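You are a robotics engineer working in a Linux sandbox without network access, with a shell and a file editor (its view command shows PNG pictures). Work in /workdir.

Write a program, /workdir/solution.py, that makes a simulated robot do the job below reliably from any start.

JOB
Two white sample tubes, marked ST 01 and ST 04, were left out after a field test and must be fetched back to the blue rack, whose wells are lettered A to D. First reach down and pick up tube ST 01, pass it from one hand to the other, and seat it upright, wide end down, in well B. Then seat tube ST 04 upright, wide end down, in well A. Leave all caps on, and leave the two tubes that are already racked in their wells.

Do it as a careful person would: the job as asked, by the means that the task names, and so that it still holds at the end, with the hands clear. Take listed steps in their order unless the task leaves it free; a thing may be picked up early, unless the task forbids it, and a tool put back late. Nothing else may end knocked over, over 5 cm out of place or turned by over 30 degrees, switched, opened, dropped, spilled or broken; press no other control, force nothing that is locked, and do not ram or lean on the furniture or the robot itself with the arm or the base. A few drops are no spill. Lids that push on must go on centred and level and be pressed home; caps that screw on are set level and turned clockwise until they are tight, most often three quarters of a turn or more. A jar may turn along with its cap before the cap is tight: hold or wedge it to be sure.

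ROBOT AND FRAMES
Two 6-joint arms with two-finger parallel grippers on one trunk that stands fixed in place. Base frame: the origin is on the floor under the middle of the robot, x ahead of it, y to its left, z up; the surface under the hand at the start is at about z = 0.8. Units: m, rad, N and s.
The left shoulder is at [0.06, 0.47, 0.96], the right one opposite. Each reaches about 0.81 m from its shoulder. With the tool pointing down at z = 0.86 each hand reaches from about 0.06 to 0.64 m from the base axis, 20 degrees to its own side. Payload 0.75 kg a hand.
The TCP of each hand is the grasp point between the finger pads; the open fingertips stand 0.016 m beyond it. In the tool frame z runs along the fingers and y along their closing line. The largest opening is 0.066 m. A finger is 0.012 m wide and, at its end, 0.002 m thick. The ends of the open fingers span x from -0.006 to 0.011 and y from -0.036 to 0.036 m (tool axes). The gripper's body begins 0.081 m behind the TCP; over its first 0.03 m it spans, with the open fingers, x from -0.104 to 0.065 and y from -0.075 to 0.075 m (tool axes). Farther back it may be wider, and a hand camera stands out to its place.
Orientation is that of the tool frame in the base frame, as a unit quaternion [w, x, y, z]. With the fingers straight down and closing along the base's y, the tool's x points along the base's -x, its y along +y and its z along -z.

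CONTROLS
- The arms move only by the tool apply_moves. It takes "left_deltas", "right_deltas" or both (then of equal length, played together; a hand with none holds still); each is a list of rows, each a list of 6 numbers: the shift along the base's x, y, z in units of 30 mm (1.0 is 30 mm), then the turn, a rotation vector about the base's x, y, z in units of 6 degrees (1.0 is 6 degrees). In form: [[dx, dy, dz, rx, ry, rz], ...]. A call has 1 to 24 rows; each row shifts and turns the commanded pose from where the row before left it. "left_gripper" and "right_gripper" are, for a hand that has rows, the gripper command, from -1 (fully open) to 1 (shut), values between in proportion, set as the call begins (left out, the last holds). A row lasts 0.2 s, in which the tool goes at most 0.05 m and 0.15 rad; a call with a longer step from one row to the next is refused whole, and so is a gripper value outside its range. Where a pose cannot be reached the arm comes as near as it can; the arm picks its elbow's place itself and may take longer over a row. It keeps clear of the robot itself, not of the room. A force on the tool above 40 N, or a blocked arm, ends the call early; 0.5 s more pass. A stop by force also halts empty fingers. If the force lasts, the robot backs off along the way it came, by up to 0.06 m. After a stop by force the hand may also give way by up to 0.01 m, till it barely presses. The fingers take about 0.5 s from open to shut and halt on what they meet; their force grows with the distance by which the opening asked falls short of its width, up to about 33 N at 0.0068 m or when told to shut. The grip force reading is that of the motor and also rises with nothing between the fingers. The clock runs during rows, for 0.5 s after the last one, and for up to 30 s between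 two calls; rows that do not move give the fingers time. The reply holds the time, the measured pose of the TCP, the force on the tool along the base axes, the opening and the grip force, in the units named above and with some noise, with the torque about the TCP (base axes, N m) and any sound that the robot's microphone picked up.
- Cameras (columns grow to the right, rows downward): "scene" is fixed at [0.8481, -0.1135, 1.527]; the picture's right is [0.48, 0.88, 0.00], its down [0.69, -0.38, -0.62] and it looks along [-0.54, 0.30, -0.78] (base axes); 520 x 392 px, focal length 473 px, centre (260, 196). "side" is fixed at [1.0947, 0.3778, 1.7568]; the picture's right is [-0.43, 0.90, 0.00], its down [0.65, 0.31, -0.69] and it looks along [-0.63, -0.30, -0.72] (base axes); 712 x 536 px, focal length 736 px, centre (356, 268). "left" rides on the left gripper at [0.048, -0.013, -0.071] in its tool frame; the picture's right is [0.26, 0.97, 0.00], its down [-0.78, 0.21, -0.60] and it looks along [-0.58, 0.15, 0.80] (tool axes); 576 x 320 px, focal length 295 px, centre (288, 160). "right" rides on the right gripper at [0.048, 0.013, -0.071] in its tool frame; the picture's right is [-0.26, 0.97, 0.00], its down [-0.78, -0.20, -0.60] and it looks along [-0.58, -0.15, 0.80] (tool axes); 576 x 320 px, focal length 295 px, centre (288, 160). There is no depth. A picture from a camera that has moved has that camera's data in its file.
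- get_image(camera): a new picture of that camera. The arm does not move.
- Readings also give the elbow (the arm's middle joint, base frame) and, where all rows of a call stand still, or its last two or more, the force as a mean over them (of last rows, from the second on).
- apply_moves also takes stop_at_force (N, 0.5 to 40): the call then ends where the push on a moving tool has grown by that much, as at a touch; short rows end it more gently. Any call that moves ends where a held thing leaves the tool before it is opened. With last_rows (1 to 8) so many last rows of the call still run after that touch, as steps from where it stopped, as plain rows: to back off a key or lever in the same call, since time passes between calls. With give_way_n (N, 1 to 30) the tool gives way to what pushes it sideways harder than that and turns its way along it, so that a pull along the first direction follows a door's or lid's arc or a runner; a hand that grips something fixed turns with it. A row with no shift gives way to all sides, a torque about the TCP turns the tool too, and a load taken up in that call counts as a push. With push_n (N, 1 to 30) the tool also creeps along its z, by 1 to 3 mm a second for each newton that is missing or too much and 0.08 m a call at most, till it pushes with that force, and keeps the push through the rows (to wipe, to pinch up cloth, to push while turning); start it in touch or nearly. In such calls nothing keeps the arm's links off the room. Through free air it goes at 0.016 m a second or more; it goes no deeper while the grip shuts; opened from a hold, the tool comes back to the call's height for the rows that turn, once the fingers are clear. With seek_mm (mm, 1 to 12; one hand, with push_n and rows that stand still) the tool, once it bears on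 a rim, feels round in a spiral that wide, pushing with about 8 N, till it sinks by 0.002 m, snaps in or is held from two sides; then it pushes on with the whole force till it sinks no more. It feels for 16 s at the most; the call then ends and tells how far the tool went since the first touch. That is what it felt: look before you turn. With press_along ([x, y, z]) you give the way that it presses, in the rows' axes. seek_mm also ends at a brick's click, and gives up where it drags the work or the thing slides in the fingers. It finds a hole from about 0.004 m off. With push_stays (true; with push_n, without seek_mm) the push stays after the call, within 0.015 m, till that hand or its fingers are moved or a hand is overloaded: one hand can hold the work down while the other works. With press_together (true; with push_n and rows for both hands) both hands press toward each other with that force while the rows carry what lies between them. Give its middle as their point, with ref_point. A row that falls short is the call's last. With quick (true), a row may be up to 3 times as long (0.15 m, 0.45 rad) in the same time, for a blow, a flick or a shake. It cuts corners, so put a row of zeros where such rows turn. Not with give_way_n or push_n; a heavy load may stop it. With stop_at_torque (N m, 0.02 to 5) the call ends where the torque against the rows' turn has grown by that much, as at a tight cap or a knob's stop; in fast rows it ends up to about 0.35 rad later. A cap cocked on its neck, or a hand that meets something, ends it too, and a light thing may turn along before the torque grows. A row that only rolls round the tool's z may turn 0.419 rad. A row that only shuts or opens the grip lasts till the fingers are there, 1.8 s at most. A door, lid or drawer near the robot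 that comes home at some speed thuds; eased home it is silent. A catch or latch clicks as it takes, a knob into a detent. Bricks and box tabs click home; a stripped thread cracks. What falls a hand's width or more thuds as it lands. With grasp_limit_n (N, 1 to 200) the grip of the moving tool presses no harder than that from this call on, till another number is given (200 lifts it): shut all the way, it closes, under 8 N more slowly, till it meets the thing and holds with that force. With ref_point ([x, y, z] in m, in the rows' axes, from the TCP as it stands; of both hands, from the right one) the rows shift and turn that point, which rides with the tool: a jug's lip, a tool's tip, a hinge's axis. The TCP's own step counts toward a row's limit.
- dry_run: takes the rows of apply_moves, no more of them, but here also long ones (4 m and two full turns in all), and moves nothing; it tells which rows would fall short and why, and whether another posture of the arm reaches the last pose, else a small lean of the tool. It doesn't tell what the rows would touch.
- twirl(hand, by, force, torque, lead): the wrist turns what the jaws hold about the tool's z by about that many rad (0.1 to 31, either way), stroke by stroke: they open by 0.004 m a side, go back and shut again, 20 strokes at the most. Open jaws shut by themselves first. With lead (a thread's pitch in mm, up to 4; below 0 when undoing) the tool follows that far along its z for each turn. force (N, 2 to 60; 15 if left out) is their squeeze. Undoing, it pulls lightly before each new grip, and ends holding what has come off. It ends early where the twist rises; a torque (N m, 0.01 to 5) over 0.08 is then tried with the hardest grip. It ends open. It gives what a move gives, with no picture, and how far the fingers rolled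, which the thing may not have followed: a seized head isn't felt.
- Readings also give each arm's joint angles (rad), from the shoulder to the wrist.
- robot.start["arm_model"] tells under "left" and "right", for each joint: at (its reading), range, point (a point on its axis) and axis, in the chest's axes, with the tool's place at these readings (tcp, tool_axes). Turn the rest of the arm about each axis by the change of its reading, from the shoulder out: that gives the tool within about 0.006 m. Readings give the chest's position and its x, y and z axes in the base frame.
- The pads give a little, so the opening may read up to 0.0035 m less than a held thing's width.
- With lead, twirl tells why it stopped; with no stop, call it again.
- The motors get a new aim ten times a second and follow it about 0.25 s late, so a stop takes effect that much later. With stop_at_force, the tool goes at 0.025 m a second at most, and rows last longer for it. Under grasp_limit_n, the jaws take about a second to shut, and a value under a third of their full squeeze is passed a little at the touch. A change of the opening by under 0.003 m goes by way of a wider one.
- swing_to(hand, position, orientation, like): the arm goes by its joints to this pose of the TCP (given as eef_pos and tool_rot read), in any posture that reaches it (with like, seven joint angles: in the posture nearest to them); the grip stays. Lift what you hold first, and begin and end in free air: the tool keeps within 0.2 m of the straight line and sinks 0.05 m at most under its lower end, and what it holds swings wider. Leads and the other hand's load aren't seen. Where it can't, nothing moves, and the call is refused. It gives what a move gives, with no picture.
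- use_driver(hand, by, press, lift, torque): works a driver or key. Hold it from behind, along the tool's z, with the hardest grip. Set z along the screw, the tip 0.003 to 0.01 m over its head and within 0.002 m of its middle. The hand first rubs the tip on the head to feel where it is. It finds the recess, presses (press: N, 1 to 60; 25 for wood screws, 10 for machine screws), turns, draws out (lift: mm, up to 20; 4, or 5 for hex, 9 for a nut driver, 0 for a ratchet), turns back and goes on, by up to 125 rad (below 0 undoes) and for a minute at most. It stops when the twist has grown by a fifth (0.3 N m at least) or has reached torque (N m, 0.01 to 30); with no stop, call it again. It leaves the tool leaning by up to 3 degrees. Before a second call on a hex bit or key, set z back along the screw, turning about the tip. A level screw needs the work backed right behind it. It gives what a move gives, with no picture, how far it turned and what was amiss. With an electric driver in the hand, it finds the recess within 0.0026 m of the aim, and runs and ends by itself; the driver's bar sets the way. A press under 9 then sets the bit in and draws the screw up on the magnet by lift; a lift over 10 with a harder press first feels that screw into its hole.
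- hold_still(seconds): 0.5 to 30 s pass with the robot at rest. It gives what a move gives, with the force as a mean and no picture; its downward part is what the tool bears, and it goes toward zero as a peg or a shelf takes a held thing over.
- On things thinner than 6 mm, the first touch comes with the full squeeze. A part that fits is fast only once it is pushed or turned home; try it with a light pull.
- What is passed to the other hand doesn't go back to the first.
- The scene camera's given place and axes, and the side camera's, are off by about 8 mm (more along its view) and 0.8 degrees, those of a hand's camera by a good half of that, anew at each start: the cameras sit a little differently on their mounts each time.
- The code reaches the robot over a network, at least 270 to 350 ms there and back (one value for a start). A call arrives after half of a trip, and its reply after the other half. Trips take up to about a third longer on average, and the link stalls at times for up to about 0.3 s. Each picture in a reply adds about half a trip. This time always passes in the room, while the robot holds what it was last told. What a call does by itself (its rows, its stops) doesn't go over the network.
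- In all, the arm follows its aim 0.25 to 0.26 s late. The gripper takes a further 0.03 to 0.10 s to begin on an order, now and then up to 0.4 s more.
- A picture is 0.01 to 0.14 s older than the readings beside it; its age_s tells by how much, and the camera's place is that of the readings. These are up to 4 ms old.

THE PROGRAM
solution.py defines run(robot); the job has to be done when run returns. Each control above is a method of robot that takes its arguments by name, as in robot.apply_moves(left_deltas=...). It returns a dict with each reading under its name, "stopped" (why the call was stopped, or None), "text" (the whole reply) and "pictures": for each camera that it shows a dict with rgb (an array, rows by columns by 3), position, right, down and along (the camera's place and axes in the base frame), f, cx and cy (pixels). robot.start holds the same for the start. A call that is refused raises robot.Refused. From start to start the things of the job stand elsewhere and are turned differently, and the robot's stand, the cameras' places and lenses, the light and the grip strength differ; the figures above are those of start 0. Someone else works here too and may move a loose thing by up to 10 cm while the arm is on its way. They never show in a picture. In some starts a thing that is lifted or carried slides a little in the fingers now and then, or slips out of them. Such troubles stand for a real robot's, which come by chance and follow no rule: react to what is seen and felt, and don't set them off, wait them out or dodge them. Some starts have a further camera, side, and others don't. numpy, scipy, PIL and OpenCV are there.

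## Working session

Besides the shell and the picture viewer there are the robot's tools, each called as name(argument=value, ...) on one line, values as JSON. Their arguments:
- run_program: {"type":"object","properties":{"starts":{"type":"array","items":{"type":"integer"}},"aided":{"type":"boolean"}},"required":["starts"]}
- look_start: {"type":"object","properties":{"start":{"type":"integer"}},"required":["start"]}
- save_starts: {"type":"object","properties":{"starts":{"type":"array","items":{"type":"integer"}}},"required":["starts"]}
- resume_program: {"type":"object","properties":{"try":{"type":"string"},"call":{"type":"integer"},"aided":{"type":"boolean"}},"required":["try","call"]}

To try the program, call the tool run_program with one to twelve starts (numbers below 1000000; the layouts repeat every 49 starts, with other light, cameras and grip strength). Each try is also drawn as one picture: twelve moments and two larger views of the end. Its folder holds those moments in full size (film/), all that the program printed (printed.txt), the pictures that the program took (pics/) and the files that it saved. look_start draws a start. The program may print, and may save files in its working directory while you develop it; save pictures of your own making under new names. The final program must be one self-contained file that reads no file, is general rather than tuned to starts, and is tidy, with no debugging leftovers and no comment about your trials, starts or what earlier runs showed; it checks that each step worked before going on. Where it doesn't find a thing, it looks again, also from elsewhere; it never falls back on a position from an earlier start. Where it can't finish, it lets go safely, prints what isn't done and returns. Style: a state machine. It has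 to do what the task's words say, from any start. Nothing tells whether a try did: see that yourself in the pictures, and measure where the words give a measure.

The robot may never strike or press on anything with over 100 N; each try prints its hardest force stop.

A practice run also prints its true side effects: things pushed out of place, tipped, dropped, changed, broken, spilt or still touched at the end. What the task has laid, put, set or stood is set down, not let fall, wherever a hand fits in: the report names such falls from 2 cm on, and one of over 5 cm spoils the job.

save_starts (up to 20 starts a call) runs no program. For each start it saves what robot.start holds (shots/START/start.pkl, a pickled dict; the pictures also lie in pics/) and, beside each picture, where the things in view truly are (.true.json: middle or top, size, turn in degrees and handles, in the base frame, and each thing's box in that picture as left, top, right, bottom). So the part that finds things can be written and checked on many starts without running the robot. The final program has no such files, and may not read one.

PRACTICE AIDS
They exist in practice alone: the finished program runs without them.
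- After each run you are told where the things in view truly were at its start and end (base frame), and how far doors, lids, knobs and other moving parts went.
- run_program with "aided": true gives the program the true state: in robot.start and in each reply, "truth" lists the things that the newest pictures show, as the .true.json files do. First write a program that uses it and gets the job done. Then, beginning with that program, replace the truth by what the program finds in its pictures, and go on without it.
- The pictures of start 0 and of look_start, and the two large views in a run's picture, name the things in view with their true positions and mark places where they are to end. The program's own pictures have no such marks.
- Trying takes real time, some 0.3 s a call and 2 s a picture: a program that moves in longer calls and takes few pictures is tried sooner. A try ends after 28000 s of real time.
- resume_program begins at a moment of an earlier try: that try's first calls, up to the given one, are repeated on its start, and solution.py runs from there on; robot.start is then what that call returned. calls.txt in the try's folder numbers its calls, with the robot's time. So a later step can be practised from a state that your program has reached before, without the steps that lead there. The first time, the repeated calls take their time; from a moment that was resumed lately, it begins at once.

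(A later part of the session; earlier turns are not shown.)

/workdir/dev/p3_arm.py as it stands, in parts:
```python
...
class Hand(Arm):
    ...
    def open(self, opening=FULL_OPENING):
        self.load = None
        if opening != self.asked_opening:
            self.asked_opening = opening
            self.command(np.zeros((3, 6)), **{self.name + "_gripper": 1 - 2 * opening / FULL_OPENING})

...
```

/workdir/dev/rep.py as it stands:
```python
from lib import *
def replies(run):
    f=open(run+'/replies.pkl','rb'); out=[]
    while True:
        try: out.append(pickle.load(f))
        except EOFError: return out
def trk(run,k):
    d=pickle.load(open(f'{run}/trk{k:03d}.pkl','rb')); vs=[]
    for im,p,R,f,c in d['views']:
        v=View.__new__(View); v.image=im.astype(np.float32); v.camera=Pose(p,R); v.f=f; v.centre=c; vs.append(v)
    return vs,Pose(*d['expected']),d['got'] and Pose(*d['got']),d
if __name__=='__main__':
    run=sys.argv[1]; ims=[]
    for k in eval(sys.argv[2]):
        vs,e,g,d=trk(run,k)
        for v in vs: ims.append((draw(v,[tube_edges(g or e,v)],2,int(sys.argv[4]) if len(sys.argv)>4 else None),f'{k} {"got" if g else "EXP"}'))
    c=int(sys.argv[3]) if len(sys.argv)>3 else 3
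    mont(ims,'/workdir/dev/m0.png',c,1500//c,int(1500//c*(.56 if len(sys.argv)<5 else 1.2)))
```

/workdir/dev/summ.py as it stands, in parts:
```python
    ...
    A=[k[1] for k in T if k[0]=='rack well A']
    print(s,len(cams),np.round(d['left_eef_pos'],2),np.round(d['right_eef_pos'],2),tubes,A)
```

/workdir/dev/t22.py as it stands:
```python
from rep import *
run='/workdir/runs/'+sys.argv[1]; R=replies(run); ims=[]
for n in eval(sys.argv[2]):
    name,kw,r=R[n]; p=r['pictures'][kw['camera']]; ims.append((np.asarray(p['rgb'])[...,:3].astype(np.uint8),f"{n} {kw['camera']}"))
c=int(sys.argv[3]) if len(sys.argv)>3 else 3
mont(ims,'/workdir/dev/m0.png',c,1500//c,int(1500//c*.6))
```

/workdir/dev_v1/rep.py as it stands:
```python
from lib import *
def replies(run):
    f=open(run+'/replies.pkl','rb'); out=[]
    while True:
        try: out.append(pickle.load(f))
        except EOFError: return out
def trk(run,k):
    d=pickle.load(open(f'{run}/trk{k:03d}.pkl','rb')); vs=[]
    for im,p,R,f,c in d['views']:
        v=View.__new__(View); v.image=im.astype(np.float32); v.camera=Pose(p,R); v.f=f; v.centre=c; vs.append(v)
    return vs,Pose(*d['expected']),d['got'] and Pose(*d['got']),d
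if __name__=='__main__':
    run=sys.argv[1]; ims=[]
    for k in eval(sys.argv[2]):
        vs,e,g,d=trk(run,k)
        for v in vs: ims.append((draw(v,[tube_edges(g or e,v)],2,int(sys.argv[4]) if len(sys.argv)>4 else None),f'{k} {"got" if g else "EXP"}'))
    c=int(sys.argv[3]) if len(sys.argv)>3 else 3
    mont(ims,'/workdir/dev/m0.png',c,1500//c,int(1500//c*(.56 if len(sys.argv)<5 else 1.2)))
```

run_program(starts=[16,13,14,43,41,37], aided=true)

```text
start 16: the program ran to its end; ended at 361 s after 245 calls; force stops 0; side effects: none; picture: runs/012_start16/film.png
truly, at the start (base frame, m): sample tube middle [0.542, 0.174, 0.895], turned 143.0 degrees; rack well B top [0.534, -0.082, 0.808], turned -90.0 degrees; sample tube middle [0.437, 0.029, 0.895], turned 43.0 degrees; rack well A top [0.534, -0.016, 0.808], turned -90.0 degrees; tube cap middle [0.437, 0.029, 0.986], turned 43.0 degrees; tube cap middle [0.534, -0.148, 0.995], turned -80.0 degrees; tube cap middle [0.534, -0.214, 0.995], turned -105.0 degrees; sample tube middle [0.534, -0.148, 0.903], turned -80.0 degrees; gravel stone middle [0.487, 0.776, 0.805], turned 44.0 degrees; gravel stone middle [0.497, 0.79, 0.803], turned -33.0 degrees; pebble middle [0.496, 0.813, 0.804], turned -47.0 degrees; sample tube middle [0.534, -0.214, 0.903], turned -105.0 degrees; gravel stone middle [0.493, 0.839, 0.805], turned -20.0 degrees; gravel stone middle [0.486, 0.866, 0.804], turned 48.0 degrees; pebble middle [0.517, 0.793, 0.804], turned -64.0 degrees; crust crumb middle [0.519, 0.706, 0.803], turned -22.0 degrees
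truly, at the end (base frame, m): sample tube middle [0.536, -0.081, 0.903], turned 0.0 degrees; rack well B top [0.534, -0.082, 0.808], turned -90.0 degrees; sample tube middle [0.537, -0.013, 0.903], turned 7.0 degrees; rack well A top [0.535, -0.016, 0.808], turned -90.0 degrees; tube cap middle [0.534, -0.214, 0.995], turned -105.0 degrees; tube cap middle [0.534, -0.148, 0.995], turned -80.0 degrees; sample tube middle [0.534, -0.214, 0.903], turned -105.0 degrees; tube cap middle [0.536, -0.081, 0.995], turned 0.0 degrees; sample tube middle [0.534, -0.148, 0.903], turned -80.0 degrees; crust crumb middle [0.554, 0.321, 0.804], turned 0.0 degrees; crust crumb middle [0.519, 0.237, 0.804], turned -37.0 degrees; crust crumb middle [0.505, 0.209, 0.804], turned -71.0 degrees; grey rock core middle [0.545, -0.551, 0.809], turned -90.0 degrees; brown rock core middle [0.545, -0.591, 0.809], turned -90.0 degrees; crust crumb middle [0.584, 0.248, 0.804], turned 28.0 degrees; white core tray middle [0.545, -0.59, 0.806], turned -90.0 degrees
truly, parts that move: tester power switch turns from 0 (shut) to 18 (open) degrees: -0 at the start, -0 to -0 on the way, -0 at the end; green test button slides from 0 (shut) to 4 (open) mm: -0 at the start, -0 to -0 on the way, -0 at the end
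Both tubes are seated in their wells.

start 13: the program ran to its end; ended at 296 s after 204 calls; force stops 0; side effects: none; picture: runs/012_start13/film.png
truly, at the start (base frame, m): sample tube middle [0.569, 0.131, 0.895], turned -21.0 degrees; rack well B top [0.534, -0.082, 0.808], turned -90.0 degrees; sample tube middle [0.351, 0.021, 0.895], turned 111.0 degrees; rack well A top [0.534, -0.016, 0.808], turned -90.0 degrees; tube cap middle [0.351, 0.021, 0.986], turned 111.0 degrees; tube cap middle [0.569, 0.131, 0.986], turned -21.0 degrees; crust crumb middle [0.505, 0.209, 0.804], turned -71.0 degrees; crust crumb middle [0.519, 0.237, 0.804], turned -37.0 degrees; tube cap middle [0.534, -0.148, 0.995], turned -80.0 degrees; crust crumb middle [0.564, 0.212, 0.803], turned 82.0 degrees; tube cap middle [0.534, -0.214, 0.995], turned -105.0 degrees; crust crumb middle [0.584, 0.248, 0.804], turned 28.0 degrees; crust crumb middle [0.554, 0.321, 0.804], turned 0.0 degrees; sample tube middle [0.534, -0.148, 0.903], turned -80.0 degrees; sample tube middle [0.534, -0.214, 0.903], turned -105.0 degrees; blue tube rack middle [0.53, -0.115, 0.819], turned -90.0 degrees
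truly, at the end (base frame, m): sample tube middle [0.535, -0.083, 0.903], turned -149.0 degrees; rack well B top [0.534, -0.082, 0.808], turned -90.0 degrees; sample tube middle [0.534, -0.017, 0.903], turned 83.0 degrees; rack well A top [0.534, -0.016, 0.808], turned -90.0 degrees; tube cap middle [0.534, -0.214, 0.995], turned -105.0 degrees; tube cap middle [0.534, -0.148, 0.995], turned -80.0 degrees; sample tube middle [0.534, -0.214, 0.903], turned -105.0 degrees; tube cap middle [0.535, -0.083, 0.995], turned -149.0 degrees; crust crumb middle [0.519, 0.237, 0.804], turned -37.0 degrees; sample tube middle [0.534, -0.148, 0.903], turned -80.0 degrees; crust crumb middle [0.505, 0.209, 0.804], turned -71.0 degrees; grey rock core middle [0.545, -0.551, 0.809], turned -90.0 degrees; crust crumb middle [0.584, 0.248, 0.804], turned 28.0 degrees; brown rock core middle [0.545, -0.591, 0.809], turned -90.0 degrees; white core tray middle [0.545, -0.59, 0.806], turned -90.0 degrees; tube cap middle [0.534, -0.017, 0.995], turned 83.0 degrees
truly, parts that move: tester lid turns from 0 (shut) to 100 (open) degrees: -0 at the start, -0 to -0 on the way, -0 at the end
Both tubes are seated in their wells.

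start 14: the program ran to its end; ended at 597 s after 391 calls; force stops 0; side effects: none; picture: runs/012_start14/film.png
truly, at the start (base frame, m): sample tube middle [0.61, 0.195, 0.895], turned -163.0 degrees; rack well B top [0.534, -0.082, 0.808], turned -90.0 degrees; sample tube middle [0.437, 0.048, 0.895], turned 19.0 degrees; rack well A top [0.534, -0.016, 0.808], turned -90.0 degrees; tube cap middle [0.437, 0.048, 0.986], turned 19.0 degrees; tube cap middle [0.534, -0.148, 0.995], turned -80.0 degrees; tube cap middle [0.534, -0.214, 0.995], turned -105.0 degrees; sample tube middle [0.534, -0.148, 0.903], turned -80.0 degrees; sample tube middle [0.534, -0.214, 0.903], turned -105.0 degrees; tube cap middle [0.61, 0.195, 0.986], turned -163.0 degrees; blue tube rack middle [0.53, -0.115, 0.819], turned -90.0 degrees; crust crumb middle [0.505, 0.209, 0.804], turned -71.0 degrees; crust crumb middle [0.519, 0.237, 0.804], turned -37.0 degrees; crust crumb middle [0.555, 0.197, 0.803], turned 88.0 degrees; crust crumb middle [0.564, 0.212, 0.803], turned 82.0 degrees; crust crumb middle [0.584, 0.248, 0.804], turned 28.0 degrees
truly, at the end (base frame, m): sample tube middle [0.535, -0.083, 0.903], turned 35.0 degrees; rack well B top [0.534, -0.082, 0.808], turned -90.0 degrees; sample tube middle [0.533, -0.016, 0.903], turned -15.0 degrees; rack well A top [0.534, -0.016, 0.808], turned -90.0 degrees; tube cap middle [0.534, -0.214, 0.995], turned -105.0 degrees; tube cap middle [0.534, -0.148, 0.995], turned -80.0 degrees; sample tube middle [0.534, -0.214, 0.903], turned -105.0 degrees; tube cap middle [0.535, -0.083, 0.995], turned 35.0 degrees; sample tube middle [0.534, -0.148, 0.903], turned -80.0 degrees; crust crumb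 middle [0.519, 0.237, 0.804], turned -37.0 degrees; crust crumb middle [0.505, 0.209, 0.804], turned -71.0 degrees; grey rock core middle [0.545, -0.551, 0.809], turned -90.0 degrees; crust crumb middle [0.584, 0.248, 0.804], turned 28.0 degrees; tube cap middle [0.533, -0.016, 0.995], turned -15.0 degrees; brown rock core middle [0.545, -0.591, 0.809], turned -90.0 degrees; crust crumb middle [0.564, 0.212, 0.803], turned 82.0 degrees
truly, parts that move: tester power switch turns from 0 (shut) to 18 (open) degrees: -0 at the start, -0 to -0 on the way, -0 at the end; green test button slides from 0 (shut) to 4 (open) mm: -0 at the start, -0 to -0 on the way, -0 at the end
Could not release the tube: the tube cannot be made out at the rack
Both tubes are seated in their wells.

start 43: the program ran to its end; ended at 346 s after 242 calls; force stops 0; side effects: none; picture: runs/012_start43/film.png
truly, at the start (base frame, m): sample tube middle [0.568, 0.171, 0.895], turned 50.0 degrees; rack well B top [0.534, -0.082, 0.808], turned -90.0 degrees; sample tube middle [0.362, 0.036, 0.895], turned -65.0 degrees; rack well A top [0.534, -0.016, 0.808], turned -90.0 degrees; tube cap middle [0.362, 0.036, 0.986], turned -65.0 degrees; tube cap middle [0.534, -0.148, 0.995], turned -80.0 degrees; tube cap middle [0.534, -0.214, 0.995], turned -105.0 degrees; sample tube middle [0.534, -0.148, 0.903], turned -80.0 degrees; sample tube middle [0.534, -0.214, 0.903], turned -105.0 degrees; blue tube rack middle [0.53, -0.115, 0.819], turned -90.0 degrees; gravel stone middle [0.487, 0.776, 0.805], turned 44.0 degrees; gravel stone middle [0.497, 0.79, 0.803], turned -33.0 degrees; pebble middle [0.496, 0.813, 0.804], turned -47.0 degrees; gravel stone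 middle [0.493, 0.839, 0.805], turned -20.0 degrees; gravel stone middle [0.486, 0.866, 0.804], turned 48.0 degrees; pebble middle [0.517, 0.793, 0.804], turned -64.0 degrees
truly, at the end (base frame, m): sample tube middle [0.534, -0.082, 0.903], turned -98.0 degrees; rack well B top [0.534, -0.082, 0.808], turned -90.0 degrees; sample tube middle [0.532, -0.017, 0.903], turned -101.0 degrees; rack well A top [0.534, -0.016, 0.808], turned -90.0 degrees; tube cap middle [0.534, -0.214, 0.995], turned -105.0 degrees; tube cap middle [0.534, -0.148, 0.995], turned -80.0 degrees; sample tube middle [0.534, -0.214, 0.903], turned -105.0 degrees; tube cap middle [0.534, -0.082, 0.995], turned -98.0 degrees; sample tube middle [0.534, -0.148, 0.903], turned -80.0 degrees; grey rock core middle [0.545, -0.551, 0.809], turned -90.0 degrees; brown rock core middle [0.545, -0.591, 0.809], turned -90.0 degrees; tube cap middle [0.532, -0.017, 0.995], turned -101.0 degrees; white core tray middle [0.545, -0.59, 0.806], turned -90.0 degrees; cream rock core middle [0.545, -0.631, 0.809], turned -90.0 degrees; tester power switch middle [0.736, -0.353, 0.891], turned to -0.0 degrees (shut 0.0, open 18.0)
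truly, parts that move: tester power switch turns from 0 (shut) to 18 (open) degrees: -0 at the start, -0 to -0 on the way, -0 at the end; green test button slides from 0 (shut) to 4 (open) mm: -0 at the start, -0 to -0 on the way, -0 at the end; vent valve turns from 0 (shut) to 90 (open) degrees: 0 at the start, 0 to 0 on the way, 0 at the end; tester lid turns from 0 (shut) to 100 (open) degrees: -0 at the start, -0 to -0 on the way, -0 at the end
Both tubes are seated in their wells.

start 41: the program ran to its end; ended at 348 s after 246 calls; force stops 0; side effects: none; picture: runs/012_start41/film.png
truly, at the start (base frame, m): sample tube middle [0.607, 0.241, 0.895], turned -85.0 degrees; rack well B top [0.534, -0.032, 0.808], turned -90.0 degrees; sample tube middle [0.421, 0.092, 0.895], turned -86.0 degrees; rack well A top [0.534, 0.034, 0.808], turned -90.0 degrees; tube cap middle [0.421, 0.092, 0.986], turned -86.0 degrees; tube cap middle [0.534, -0.098, 0.995], turned -80.0 degrees; tube cap middle [0.534, -0.164, 0.995], turned -105.0 degrees; sample tube middle [0.534, -0.098, 0.903], turned -80.0 degrees; sample tube middle [0.534, -0.164, 0.903], turned -105.0 degrees; blue tube rack middle [0.53, -0.065, 0.819], turned -90.0 degrees; tube cap middle [0.607, 0.241, 0.986], turned -85.0 degrees; crust crumb middle [0.677, 0.091, 0.803], turned 41.0 degrees; gravel stone middle [0.487, 0.826, 0.805], turned 44.0 degrees
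truly, at the end (base frame, m): sample tube middle [0.534, -0.03, 0.903], turned 141.0 degrees; rack well B top [0.533, -0.032, 0.808], turned -90.0 degrees; sample tube middle [0.533, 0.033, 0.903], turned -126.0 degrees; rack well A top [0.533, 0.034, 0.808], turned -90.0 degrees; tube cap middle [0.534, -0.164, 0.995], turned -105.0 degrees; tube cap middle [0.534, -0.098, 0.995], turned -80.0 degrees; sample tube middle [0.534, -0.164, 0.903], turned -105.0 degrees; grey rock core middle [0.545, -0.501, 0.809], turned -90.0 degrees; brown rock core middle [0.545, -0.541, 0.809], turned -90.0 degrees; crust crumb middle [0.584, 0.298, 0.804], turned 28.0 degrees; white core tray middle [0.545, -0.54, 0.806], turned -90.0 degrees; tube cap middle [0.533, 0.033, 0.995], turned -126.0 degrees; tube cap middle [0.534, -0.03, 0.995], turned 141.0 degrees; sample tube middle [0.534, -0.098, 0.903], turned -80.0 degrees; cream rock core middle [0.545, -0.581, 0.809], turned -90.0 degrees
truly, parts that move: tester lid turns from 0 (shut) to 100 (open) degrees: -0 at the start, -0 to -0 on the way, -0 at the end; tester power switch turns from 0 (shut) to 18 (open) degrees: -0 at the start, -0 to -0 on the way, -0 at the end
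Both tubes are seated in their wells.

start 37: the program ran to its end; ended at 382 s after 267 calls; force stops 0; side effects: none; picture: runs/012_start37/film.png
truly, at the start (base frame, m): sample tube middle [0.602, 0.168, 0.895], turned -46.0 degrees; rack well B top [0.584, -0.082, 0.808], turned -90.0 degrees; sample tube middle [0.385, 0.051, 0.895], turned -43.0 degrees; rack well A top [0.584, -0.016, 0.808], turned -90.0 degrees; tube cap middle [0.385, 0.051, 0.986], turned -43.0 degrees; tube cap middle [0.584, -0.148, 0.995], turned -80.0 degrees; tube cap middle [0.584, -0.214, 0.995], turned -105.0 degrees; sample tube middle [0.584, -0.148, 0.903], turned -80.0 degrees; sample tube middle [0.584, -0.214, 0.903], turned -105.0 degrees; blue tube rack middle [0.58, -0.115, 0.819], turned -90.0 degrees; tube cap middle [0.602, 0.168, 0.986], turned -46.0 degrees; crust crumb middle [0.555, 0.209, 0.804], turned -71.0 degrees; crust crumb middle [0.569, 0.237, 0.804], turned -37.0 degrees; crust crumb middle [0.614, 0.212, 0.803], turned 82.0 degrees; crust crumb middle [0.604, 0.321, 0.804], turned 0.0 degrees
truly, at the end (base frame, m): sample tube middle [0.584, -0.082, 0.903], turned 159.0 degrees; rack well B top [0.584, -0.082, 0.808], turned -90.0 degrees; sample tube middle [0.585, -0.016, 0.903], turned -58.0 degrees; rack well A top [0.584, -0.016, 0.808], turned -90.0 degrees; tube cap middle [0.584, -0.214, 0.995], turned -105.0 degrees; tube cap middle [0.584, -0.148, 0.995], turned -80.0 degrees; sample tube middle [0.584, -0.214, 0.903], turned -105.0 degrees; tube cap middle [0.584, -0.082, 0.995], turned 159.0 degrees; sample tube middle [0.584, -0.148, 0.903], turned -80.0 degrees; crust crumb middle [0.607, 0.365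, 0.804], turned -38.0 degrees; crust crumb middle [0.604, 0.321, 0.804], turned 0.0 degrees; crust crumb middle [0.555, 0.552, 0.803], turned -69.0 degrees; crust crumb middle [0.569, 0.237, 0.804], turned -37.0 degrees; crust crumb middle [0.555, 0.209, 0.804], turned -71.0 degrees; grey rock core middle [0.595, -0.551, 0.809], turned -90.0 degrees; crust crumb middle [0.634, 0.248, 0.804], turned 28.0 degrees
truly, parts that move: tester power switch turns from 0 (shut) to 18 (open) degrees: -0 at the start, -0 to -0 on the way, -0 at the end; tester lid turns from 0 (shut) to 100 (open) degrees: -0 at the start, -0 to -0 on the way, -0 at the end
Both tubes are seated in their wells.
```

```bash
cd /workdir/dev; cat f1.txt | cut -c1-400; cat > dig.py <<'EOF'
import sys,re,glob,ast,numpy as np
for run in sorted(glob.glob('/workdir/runs/'+sys.argv[1]+'*')):
    L=open(run+'/log.txt').read().split('\n'); st=''; out=[]; errs=[]; al=[]; grips=[]; nw=0; first=None; ent=[]
    for i,l in enumerate(L):
        m=re.search(r'== (\w+)',l)
        if m:
            st=m[1]
            if st=='ALIGN': al.append(0)
        n=l.split()[1] if len(l.split())>1 else ''
        if 'track' in l and l.endswith('None'): out.append(f'{st[:4]}:trk{l.split()[3]}{l.split()[4]}')
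        if ' rack ' in l and l.endswith('None') and ' F ' not in l: out.append(f'{st[:4]}:rack{n}')
        if 'stays False' in l and 'None' not in l[:45]: out.append(f'{st[:4]}:moved{n}')
        if any(k in l for k in('SETBACK','STOPPED','REFUSED','TEXT','SOUND','Error','TEST')): out.append(st[:4]+':'+l.strip()[5:90])
        if 'truth new' in l:
            new=ast.literal_eval(l.split('truth new')[1].strip())
            for c,t in new:
                if c[2]<.9 and t: out.append(f'{st[:4]}:TILT{n}{c}{t}')
        if 'measure' in l:
            if st=='ALIGN': al[-1]+=1
            m=re.search(r'foot (\[.*?\]) c (\[.*?\]).*TRUE c (\[.*?\])',l)
            if m:
                errs.append(np.linalg.norm(np.subtract(eval(m[2]),eval(m[3]))[:2]))
        if 'closed' in l: grips.append(l.split()[-1][3:])
        if 'END' in l: end=l.split()[0]+'s'+l.split('END')[1]
    print(run[-11:],end,'align',al,'err max %.1f'%max(errs or [0]),'grips',*grips,'|',*out)
EOF
python dig.py 012; python dig.py 011_start1[78];  python dig.py 011_start24
```

```text
stay 470 [[0.87, 0.87, 6.0], [0.97, 0.6, 10.0], [0.98, 1.58, 3.0], [1.28, 0.23, 4.0], [1.32, 1.67, 34.0], [1.39, 1.21, 33.0]] [[1.7, 5.9, 7.0], [1.8, 5.8, 7.0], [1.8, 4.1, 46.0], [1.7, 4.0, 31.0], [1.8, 3.7, 49.0], [1.8, 3.5, 51.0]] moved 714 [[1.07, 0.08], [1.04, 0.04], [1.0, 0.03], [0.99, 0.04], [0.98, 0.07], [0.98, 0.03], [0.94, 0.03], [0.87, 0.08]]
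012_start13 294.9s real 674 cpu 43 pics 95 align [3, 3] err max 1.4 grips 136 154 144 | LOWE:rack#92 LOWE:rack#96
012_start14 596.6s real 1262 cpu 88 pics 172 align [3, 3, 4] err max 1.3 grips 133 164 154 142 139 | RELE:TILT#151[0.477, -0.09, 0.893]44 RELE:trk30lFF RELE:trk31lFF RELE:trk32lF RELE:trk33lF RELE:trk34lF RELE:trk35lF RELE:trk36FF RELE:trk37FF RELE:trk38l RELE: #152 !! SETBACK the tube cannot be made out at the rack SURV:moved#156 SURV:moved#156 PUT_: #190 REFUSED swing_to it found no way there; nothing moved [34.0, -14.8, 0.0, 106.3, PUT_: #191 REFUSED swing_to it found no way there; nothing moved [33.5, -13.3, 0.0, 104.8,
012_start16 360.5s real 796 cpu 50 pics 104 align [4, 3] err max 3.8 grips 137 165 144 | HOVE:trk28FF HOVE:trk29FF
012_start37 381.3s real 854 cpu 52 pics 116 align [5, 4] err max 2.2 grips 13 162 138 |
012_start41 347.1s real 774 cpu 51 pics 105 align [3, 4] err max 1.6 grips 137 156 145 | HOVE:trk29FF HOVE:trk30FF RELE: #229 TEXT left hand out of reach, approached as far as the arm can: row 1 (row 1: th
012_start43 344.9s real 764 cpu 55 pics 117 align [3, 3] err max 2.2 grips 142 157 148 | LIFT:trk12FF LIFT:trk13FF PRES:trk15FF PRES:trk16FF LET_:trk21FF LET_:trk22FF LIFT:trk35FF LIFT:trk36FF ALIG:trk39rFF
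011_start17 312.0s real 660 cpu 58 pics 90 align [3, 4] err max 1.4 grips 129 142 149 | ALIG:rack#71 ALIG:rack#75 LOWE:rack#85 RELE:rack#95
011_start18 353.2s real 780 cpu 59 pics 99 align [3, 4] err max 1.3 grips 137 144 165 | IDEN:rack#11 GRAS:trk15r OBSE:rack#94 ALIG:rack#98
011_start24 327.9s real 707 cpu 60 pics 100 align [3, 3] err max 1.7 grips 142 16 143 |
```

```bash
cd /workdir/dev; awk '/== GRASP right/{f=1} f' ../runs/012_start14/log.txt | grep -v "arrived\|rack F\|route" | sed -n '1,22p' | cut -c1-190; echo ...; awk '/== LOWER/{f=1} f' ../runs/012_start14/log.txt | grep -v "arrived\|rack F" | head -28 | cut -c1-190; python - <<'EOF'
from rep import *
R=replies('/workdir/runs/012_start14')
for n in range(138,153):
    nm,kw,r=R[n]; print(n,nm,kw.get('camera') or {k:(v if not isinstance(v,list) else len(v)) for k,v in kw.items()},r.get('right_width'),r.get('right_ft_force'),r.get('right_eef_pos'))
EOF
```

```text
  97.2 #64 == GRASP right ST 01
  97.2 #65   track 20 r ('like 0.77 21/27', [-6.1, -2.8, -2.0], [0.1, -1.1, -0.0])
  97.2 #65   error right [-8.6, 18.4, -2.8] [-3.0, -3.3, 2.9] misfit [-2.9, -1.1, -0.2]
 100.5 #66   glided right lead [0.1, -0.3, -0.8, -0.1, -0.4, 0.6] miss [-0.5, -0.3, 0.7] [0.3, 0.3, -0.0]
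 100.5 #67   track 21 r ('like 0.57 18/23', [-1.3, -2.5, -0.2], [-0.4, -1.1, -0.0])
 100.5 #67   error right [-7.7, 20.1, -1.9] [-4.1, -3.0, 2.6] misfit [-2.8, -0.6, 0.0]
 103.6 #68   glided right lead [0.2, -0.5, -0.6, -0.2, -0.4, 0.3] miss [-1.5, -0.3, 2.2] [0.1, -0.5, 0.1]
 103.6 #69   track 22 r ('like 0.54 14/16', [1.0, 2.7, 1.7], [0.8, 1.3, 0.0])
 103.6 #69   error right [-7.9, 18.3, -3.5] [-2.8, -4.0, 2.4] misfit [-0.5, -0.5, -0.9]
 103.6 #69   glided right lead [0.2, -0.5, -0.6, -0.2, -0.4, 0.3] miss [0.1, 1.3, 2.7] [-1.4, 0.5, 0.1]
 106.8 #70   closed right 0.0164
 106.8 #70 == LET_GO right ST 01
 112.1 #72   glided left lead [-0.4, -1.3, -0.0, 0.1, -0.4, 0.0] miss [0.5, 2.7, -2.7] [0.0, 0.2, -0.1]
 112.1 #74   track 23 FF ('like 0.95 68/72', [0.3, -0.0, -0.9], [0.4, 0.3, 0.0])
 112.1 #74   error right [-7.9, 18.0, -4.5] [-3.1, -3.7, 2.4] misfit [0.3, -0.3, -0.8]
 112.1 #74   grip right h 78.8 off [3.4, -1.5] pitch 13.8 roll 0.1 0.0164
 112.1 #74 == HOVER right ST 01
 116.2 #77   truth new [([0.297, 0.159, 0.966], 7)]
 118.1 #79   truth new [([0.305, 0.141, 0.986], 14)]
 120.0 #81   truth new [([0.324, 0.115, 1.016], 19)]
 128.3 #86   truth new [([0.505, -0.086, 1.112], 1)]
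 128.3 #87   track 24 FF ('like 0.86 61/74', [1.0, -3.4, 0.7], [0.9, -0.3, -0.0])
...
 178.7 #124 == LOWER right ST 01
 186.5 #127   glided right lead [-0.1, -1.0, 0.4, -1.0, -0.3, 0.6] miss [-0.2, -1.3, 2.1] [-0.0, -0.1, 0.0]
 188.1 #128   glided right lead [-0.1, -0.6, 0.3, -0.8, -0.4, 0.4] miss [0.7, -0.5, 2.6] [0.0, -0.3, -0.1]
 196.6 #133   glided right lead [-0.0, -3.0, -0.4, -0.2, -0.2, 0.1] miss [0.1, -1.2, 2.2] [0.3, 0.1, -0.1]
 196.6 #134   rack left (29, 38, [0.4, -0.3, -0.4])
 196.6 #134   error left [2.7, 11.7, 7.3] [-2.3, -0.6, 1.5] misfit [-0.1, 0.5, -0.5]
 196.6 #135   truth new [([0.535, -0.081, 0.92], 0)]
 196.6 #136   track 28 lFF ('like 0.86 78/90', [0.2, -0.3, 0.5], [-0.2, -0.0, -0.0])
 196.6 #136   measure foot [0.7, 0.6, 17.3] c [0.2, 1.0, 17.3] tilt [-0.3, 0.2] TRUE c [1.0, 2.0, 17.0] tilt 0 ft [0.825, 1.015]
 196.6 #136   error right [-1.5, 24.5, 3.4] [-2.7, -0.6, 3.0] misfit [-0.6, 0.1, -0.4]
 209.2 #142   glided right lead [-0.4, -0.4, 1.4, 0.8, 0.7, -0.6] miss [0.0, -0.7, -2.3] [-0.2, 0.3, -0.2]
 209.2 #143   rack left (19, 29, [-0.4, -0.0, 0.9])
 209.2 #143   error left [3.1, 10.9, 7.4] [-2.0, -0.5, 1.5] misfit [-0.9, 0.6, -0.1]
 209.2 #144   truth new [([0.534, -0.081, 0.903], 0)]
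 209.2 #145   track 29 lFF ('like 0.86 74/86', [0.0, -0.1, -0.4], [0.2, 0.2, 0.0])
 209.2 #145   measure foot [0.1, 0.4, 0.9] c [-0.2, 0.4, 0.9] tilt [-0.1, -0.0] TRUE c [0.0, 0.0, -0.0] tilt 0 ft [0.808, 0.998]
 209.2 #145   error right [-1.7, 24.4, 2.8] [-2.8, -0.4, 3.1] misfit [-0.1, -0.1, -0.5]
 209.2 #145 == RELEASE right ST 01
 218.2 #148   glided right lead [0.3, -2.4, 0.1, -0.5, -0.8, 0.3] miss [1.3, 2.2, 2.5] [0.2, -0.5, -0.1]
 219.8 #150   rack left (42, 73, [0.0, 0.0, -0.4])
 219.8 #150   error left [3.1, 11.5, 7.0] [-2.2, -0.6, 1.5] misfit [-0.2, 0.7, -0.2]
 219.8 #151   truth new [([0.477, -0.09, 0.893], 44)]
 219.8 #152   track 30 lFF None
 219.8 #152   track 31 lFF None
 219.8 #152   track 32 lF None
 219.8 #152   track 33 lF None
 219.8 #152   track 34 lF None
 219.8 #152   track 35 lF None
138 apply_moves {'right_deltas': 3} 0.0162 [-0.8, -0.5, 7.0] [0.5402, -0.096, 0.8852]
139 apply_moves {'right_deltas': 3} 0.0162 [5.9, 6.7, 7.2] [0.5402, -0.0962, 0.8852]
140 apply_moves {'right_deltas': 3} 0.0162 [7.5, 9.7, 5.3] [0.5401, -0.0963, 0.8852]
141 apply_moves {'right_deltas': 3} 0.0162 [9.3, 13.0, 4.3] [0.54, -0.0965, 0.8851]
142 apply_moves {'right_deltas': 3} 0.0162 [9.7, 14.9, 6.2] [0.5394, -0.0973, 0.885]
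143 get_image left None None None
144 get_image scene None None None
145 get_image side None None None
146 apply_moves {'right_deltas': 3, 'right_gripper': -0.21212121212121215} 0.0401 [7.1, 10.4, 6.8] [0.541, -0.1016, 0.8842]
147 apply_moves {'right_deltas': 11} 0.0402 [8.4, 12.3, -9.3] [0.4558, -0.1093, 0.8795]
148 apply_moves {'right_deltas': 3} 0.0402 [2.2, 2.2, -8.4] [0.4549, -0.1088, 0.8822]
149 apply_moves {'right_deltas': 3, 'right_gripper': -1.0} 0.0661 [2.8, 2.1, -6.9] [0.4547, -0.109, 0.8838]
150 get_image left None None None
151 get_image scene None None None
152 get_image side None None None
```

```bash
cd /workdir/dev; python t22.py 012_start14 "[143,144,145,150,151,152]"; ls ../runs/012_start14/film | head -20
```

```text
00_0s.png
01_93s.png
02_259s.png
03_348s.png
04_394s.png
05_442s.png
06_476s.png
07_508s.png
08_519s.png
09_541s.png
10_582s.png
11_597s.png
```

View /workdir/dev/m0.png

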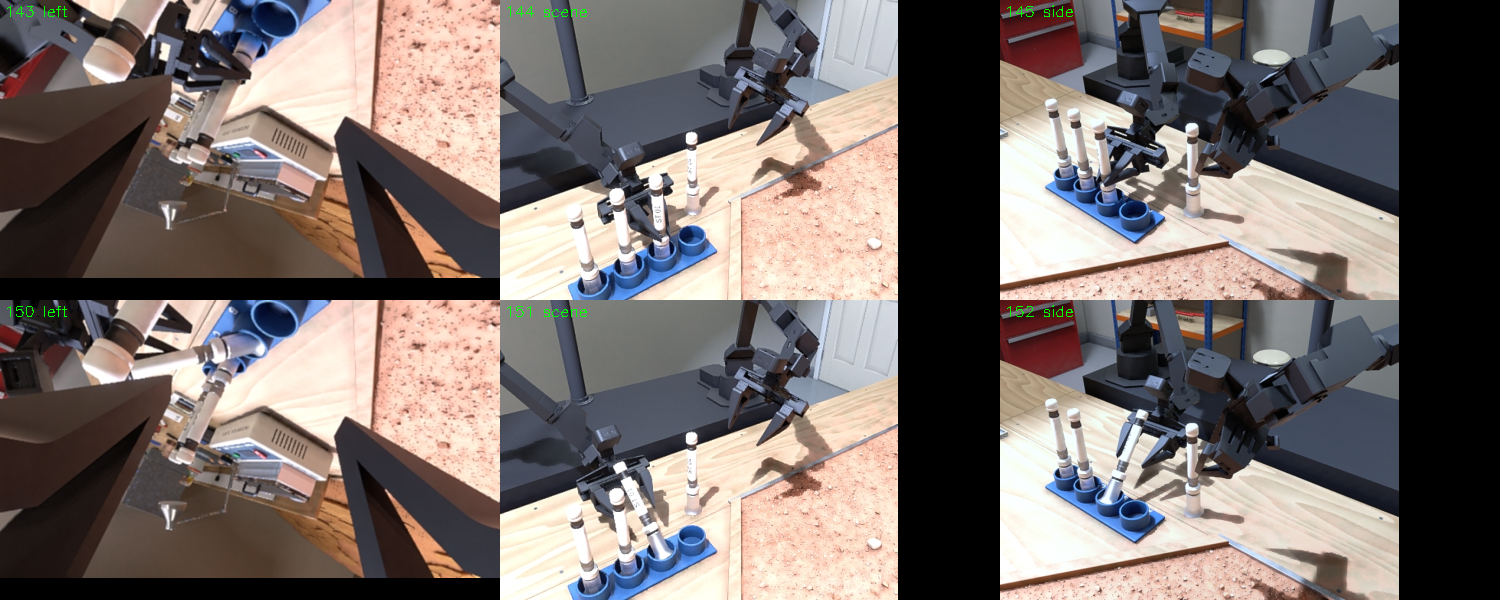

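```bash
cd /workdir/dev; awk '/SETBACK/{f=1} f' ../runs/012_start14/log.txt | grep -v "arrived\|rack F\|error" | head -75 | cut -c1-200
```

```text
 219.8 #152 !! SETBACK the tube cannot be made out at the rack
 219.8 #152 == DRAW_BACK right ST 01
 229.8 #153   glided left lead [-0.1, -2.6, -0.8, -0.0, 0.4, 0.5] miss [-0.9, 0.3, 3.1] [0.3, -0.1, 0.1]
 235.1 #154   glided right lead [0.0, -2.6, -0.5, 0.1, -0.0, -0.4] miss [0.5, 1.8, 5.7] [0.6, -0.0, 0.2]
 235.1 #154 == SURVEY right ST 01
 235.1 #156   stays False ST 01 [ 0.534 -0.072  0.808] cam [ 0.97 -0.27  1.36]
 235.1 #156   stays False ST 01 [ 0.534 -0.072  0.808] cam [0.92 0.45 1.35]
 235.1 #156   stock [ 0.534 -0.105  0.8  ] [('ST 01', [0.543, -0.071, 0.826], [-0.72, -0.08, 0.69]), ('ST 04', [0.436, 0.058, 0.8], [0.0, 0.0, 1.0])] [([0.477, -0.09, 0.893], 44), ([0.437, 0.048, 0.89
 235.1 #156 == CHOOSE right ST 01
 235.1 #156   route left 2 cpu 0.0 q [15.7, -27.5, 108.1, -2.0, 71.0, 0.7] p [0.354 0.401 1.132]
 249.7 #157 == REACH right ST 01
 249.7 #157   route right 3 cpu 0.1 q [49.3, 23.3, 71.4, -19.4, 80.0, -81.0] p [ 0.434 -0.13   1.002]
 260.9 #166   track 40 r ('like 0.73 25/27', [2.8, -3.3, 5.1], [2.1, -0.7, 2.0])
 260.9 #166   route right 4 cpu 0.3 q [22.7, 17.9, 129.3, -47.7, -50.5, -20.2] p [ 0.434 -0.162  0.913]
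 276.6 #175 == GRASP right ST 01
 276.6 #177   track 41 r ('like 0.86 23/24', [-5.6, 0.4, -1.1], [2.3, -1.3, 2.1])
 281.9 #179   glided right lead [-0.2, -0.3, -0.6, -0.2, -0.4, -0.0] miss [-1.0, -0.4, 1.1] [-0.0, -0.3, 0.1]
 281.9 #180   track 42 r ('like 0.84 19/22', [0.2, 0.5, 0.6], [-0.1, -1.0, -0.2])
 285.2 #181   glided right lead [0.1, -0.3, -0.5, 0.6, -0.1, -0.4] miss [-2.0, 0.8, 0.6] [0.1, 0.0, -0.4]
 285.2 #182   track 43 r ('like 0.23 14/15', [-0.0, -0.7, 0.3], [-0.4, -1.3, -0.6])
 285.2 #182   glided right lead [0.1, -0.3, -0.5, 0.6, -0.1, -0.4] miss [-0.8, -0.4, 0.1] [1.0, -0.6, 0.5]
 288.4 #183   closed right 0.0154
 288.4 #183 == LIFT right ST 01
 290.9 #184   glided right lead [-0.1, -2.4, -0.7, -0.2, -0.5, 0.4] miss [0.4, 0.5, 2.0] [0.3, -0.1, 0.7]
 290.9 #185   truth new [([0.476, -0.09, 0.941], 43)]
 290.9 #186   track 44 FF ('like 0.55 57/65', [3.5, -0.8, 3.2], [2.1, -0.8, 2.0])
 290.9 #186   grip right h 143.4 off [5.1, -2.1] pitch 37.2 roll 0.4 0.0154
 290.9 #186 == PUT_DOWN right ST 01
 290.9 #186   route right 4 cpu 0.5 q [45.5, 20.8, 87.2, 58.8, 68.5, -93.7] p [0.284 0.004 1.003]
 296.2 #189   truth new [([0.449, -0.085, 1.01], 42)]
 300.2 #190 REFUSED swing_to it found no way there; nothing moved [34.0, -14.8, 0.0, 106.3, -80.6, -7.4, 37.9]
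 303.2 #191 REFUSED swing_to it found no way there; nothing moved [33.5, -13.3, 0.0, 104.8, -46.6, 16.6, 6.4]
 314.2 #197   truth new [([0.278, -0.072, 1.002], 5)]
 316.9 #199   truth new [([0.285, -0.022, 0.95], 5)]
 316.9 #200   track 45 FF ('like 0.29 43/45', [2.0, -2.7, 0.5], [1.6, 3.7, -0.2])
 316.9 #200   grip right h 143.4 off [5.1, -2.1] pitch 37.2 roll 0.4 0.0142
 320.5 #201   glided right lead [-0.2, -2.5, 0.2, 0.8, 0.0, -0.4] miss [-0.5, -3.3, -1.5] [-0.1, 0.3, -0.3]
 322.4 #202   glided right lead [-0.1, -0.3, 0.1, 0.6, -0.1, -0.4] miss [-0.2, 0.1, -0.5] [-0.2, -0.1, 0.1]
 324.2 #203   glided right lead [-0.1, -0.3, 0.2, 0.6, -0.1, -0.2] miss [-0.2, -0.1, -0.3] [-0.0, -0.0, -0.1]
 326.2 #204   glided right lead [-0.1, -0.5, 0.1, 0.5, -0.2, -0.0] miss [0.4, 0.2, 1.1] [-0.1, -0.0, -0.1]
 336.6 #210   glided right lead [-0.4, 1.2, 1.4, -2.1, -0.3, -0.2] miss [-0.3, -1.3, -5.8] [-0.6, 1.0, 1.0]
 341.4 #212   glided right lead [-0.2, -2.2, 0.4, 0.4, 0.3, -0.2] miss [-1.0, -0.6, 1.5] [-0.0, 0.3, 0.3]
 343.1 #213 == DRAW_BACK right ST 01
 343.1 #213   glided left lead [0.1, -0.4, -0.2, -0.2, -0.1, 0.7] miss [0.0, 0.0, 0.0] [0.0, 0.0, 0.0]
 347.2 #214   glided right lead [0.1, -2.2, -0.5, 0.4, 0.1, -0.2] miss [1.7, 1.7, 4.4] [0.5, -0.9, 0.1]
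 347.2 #214 == SURVEY right ST 01
 347.2 #215   truth new [([0.283, -0.025, 0.895], 0)]
 347.2 #216   stock [ 0.534 -0.105  0.8  ] [('ST 01', [0.286, -0.011, 0.8], [-0.02, -0.02, 1.0]), ('ST 04', [0.436, 0.058, 0.8], [0.0, 0.0, 1.0])] [([0.283, -0.025, 0.895], 0), ([0.437, 0.048, 0.895],
 347.2 #216 == CHOOSE right ST 01
 347.2 #216 == REACH right ST 01
 347.2 #216   route right 3 cpu 0.1 q [64.5, 15.4, 79.5, -3.4, 90.0, -11.6] p [ 0.258 -0.084  1.009]
 361.2 #222   track 46 r ('like 0.86 36/38', [0.1, 1.6, 0.5], [0.9, 1.2, 0.0])
 361.2 #222   route right 3 cpu 0.1 q [64.2, -4.3, 142.8, 10.2, -21.8, -3.0] p [ 0.245 -0.085  0.944]
 370.8 #229 == GRASP right ST 01
 370.8 #231   track 47 r ('like 0.87 20/22', [-3.8, -2.5, -1.0], [-0.2, 0.8, 0.0])
 375.6 #233   glided right lead [0.0, -0.3, -0.5, 0.9, -0.3, -0.7] miss [0.2, -0.6, 0.6] [0.2, 0.0, -0.6]
 375.6 #234   track 48 r ('like 0.71 20/20', [0.5, 0.6, -0.5], [-0.1, 0.1, -0.0])
 378.7 #235   glided right lead [-0.2, -0.1, -0.9, -0.5, 0.1, 0.6] miss [0.6, 0.9, 0.5] [0.0, 0.2, -0.0]
 378.7 #236   track 49 r ('like 0.65 14/16', [1.1, 1.4, 3.9], [0.3, 0.2, 0.0])
 382.6 #238   glided right lead [0.2, -0.4, -0.5, 0.5, -0.2, -0.5] miss [-1.9, -0.3, 1.6] [0.0, -0.3, 0.2]
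 384.6 #239   closed right 0.0142
 384.6 #239 == LIFT right ST 01
 387.1 #240   glided right lead [-0.3, -2.0, -1.0, -4.5, 0.4, 4.4] miss [1.7, 1.1, 1.1] [-0.0, 0.1, -0.9]
 387.1 #241   truth new [([0.281, -0.026, 0.944], 0)]
 387.1 #242   track 50 FF ('like 0.67 59/64', [0.1, -0.0, 1.7], [1.0, 0.8, 0.0])
 387.1 #242   grip right h 144.7 off [5.3, -1.2] pitch 29.2 roll 0.0 0.0142
 387.1 #242 == HOVER right ST 01
 387.1 #242   route right 3 cpu 0.1 q [54.8, 26.3, 51.9, -50.0, 69.0, 65.5] p [ 0.51  -0.071  1.163]
 389.9 #244   truth new [([0.293, -0.008, 0.995], 1)]
 391.8 #246   truth new [([0.312, -0.003, 1.055], 1)]
 393.9 #248   truth new [([0.366, -0.009, 1.053], 9)]
 398.3 #250   truth new [([0.501, -0.077, 1.102], 1)]
 398.3 #251   track 51 FF ('like 0.68 61/64', [-1.4, 0.6, -2.5], [0.1, -0.6, -0.0])
 398.3 #251   grip right h 144.7 off [5.3, -1.2] pitch 29.2 roll 0.0 0.0142
 398.3 #251   route right 3 cpu 0.0 q [52.7, 32.3, 67.7, -59.0, 55.2, 84.6] p [ 0.54  -0.062  1.028]
```

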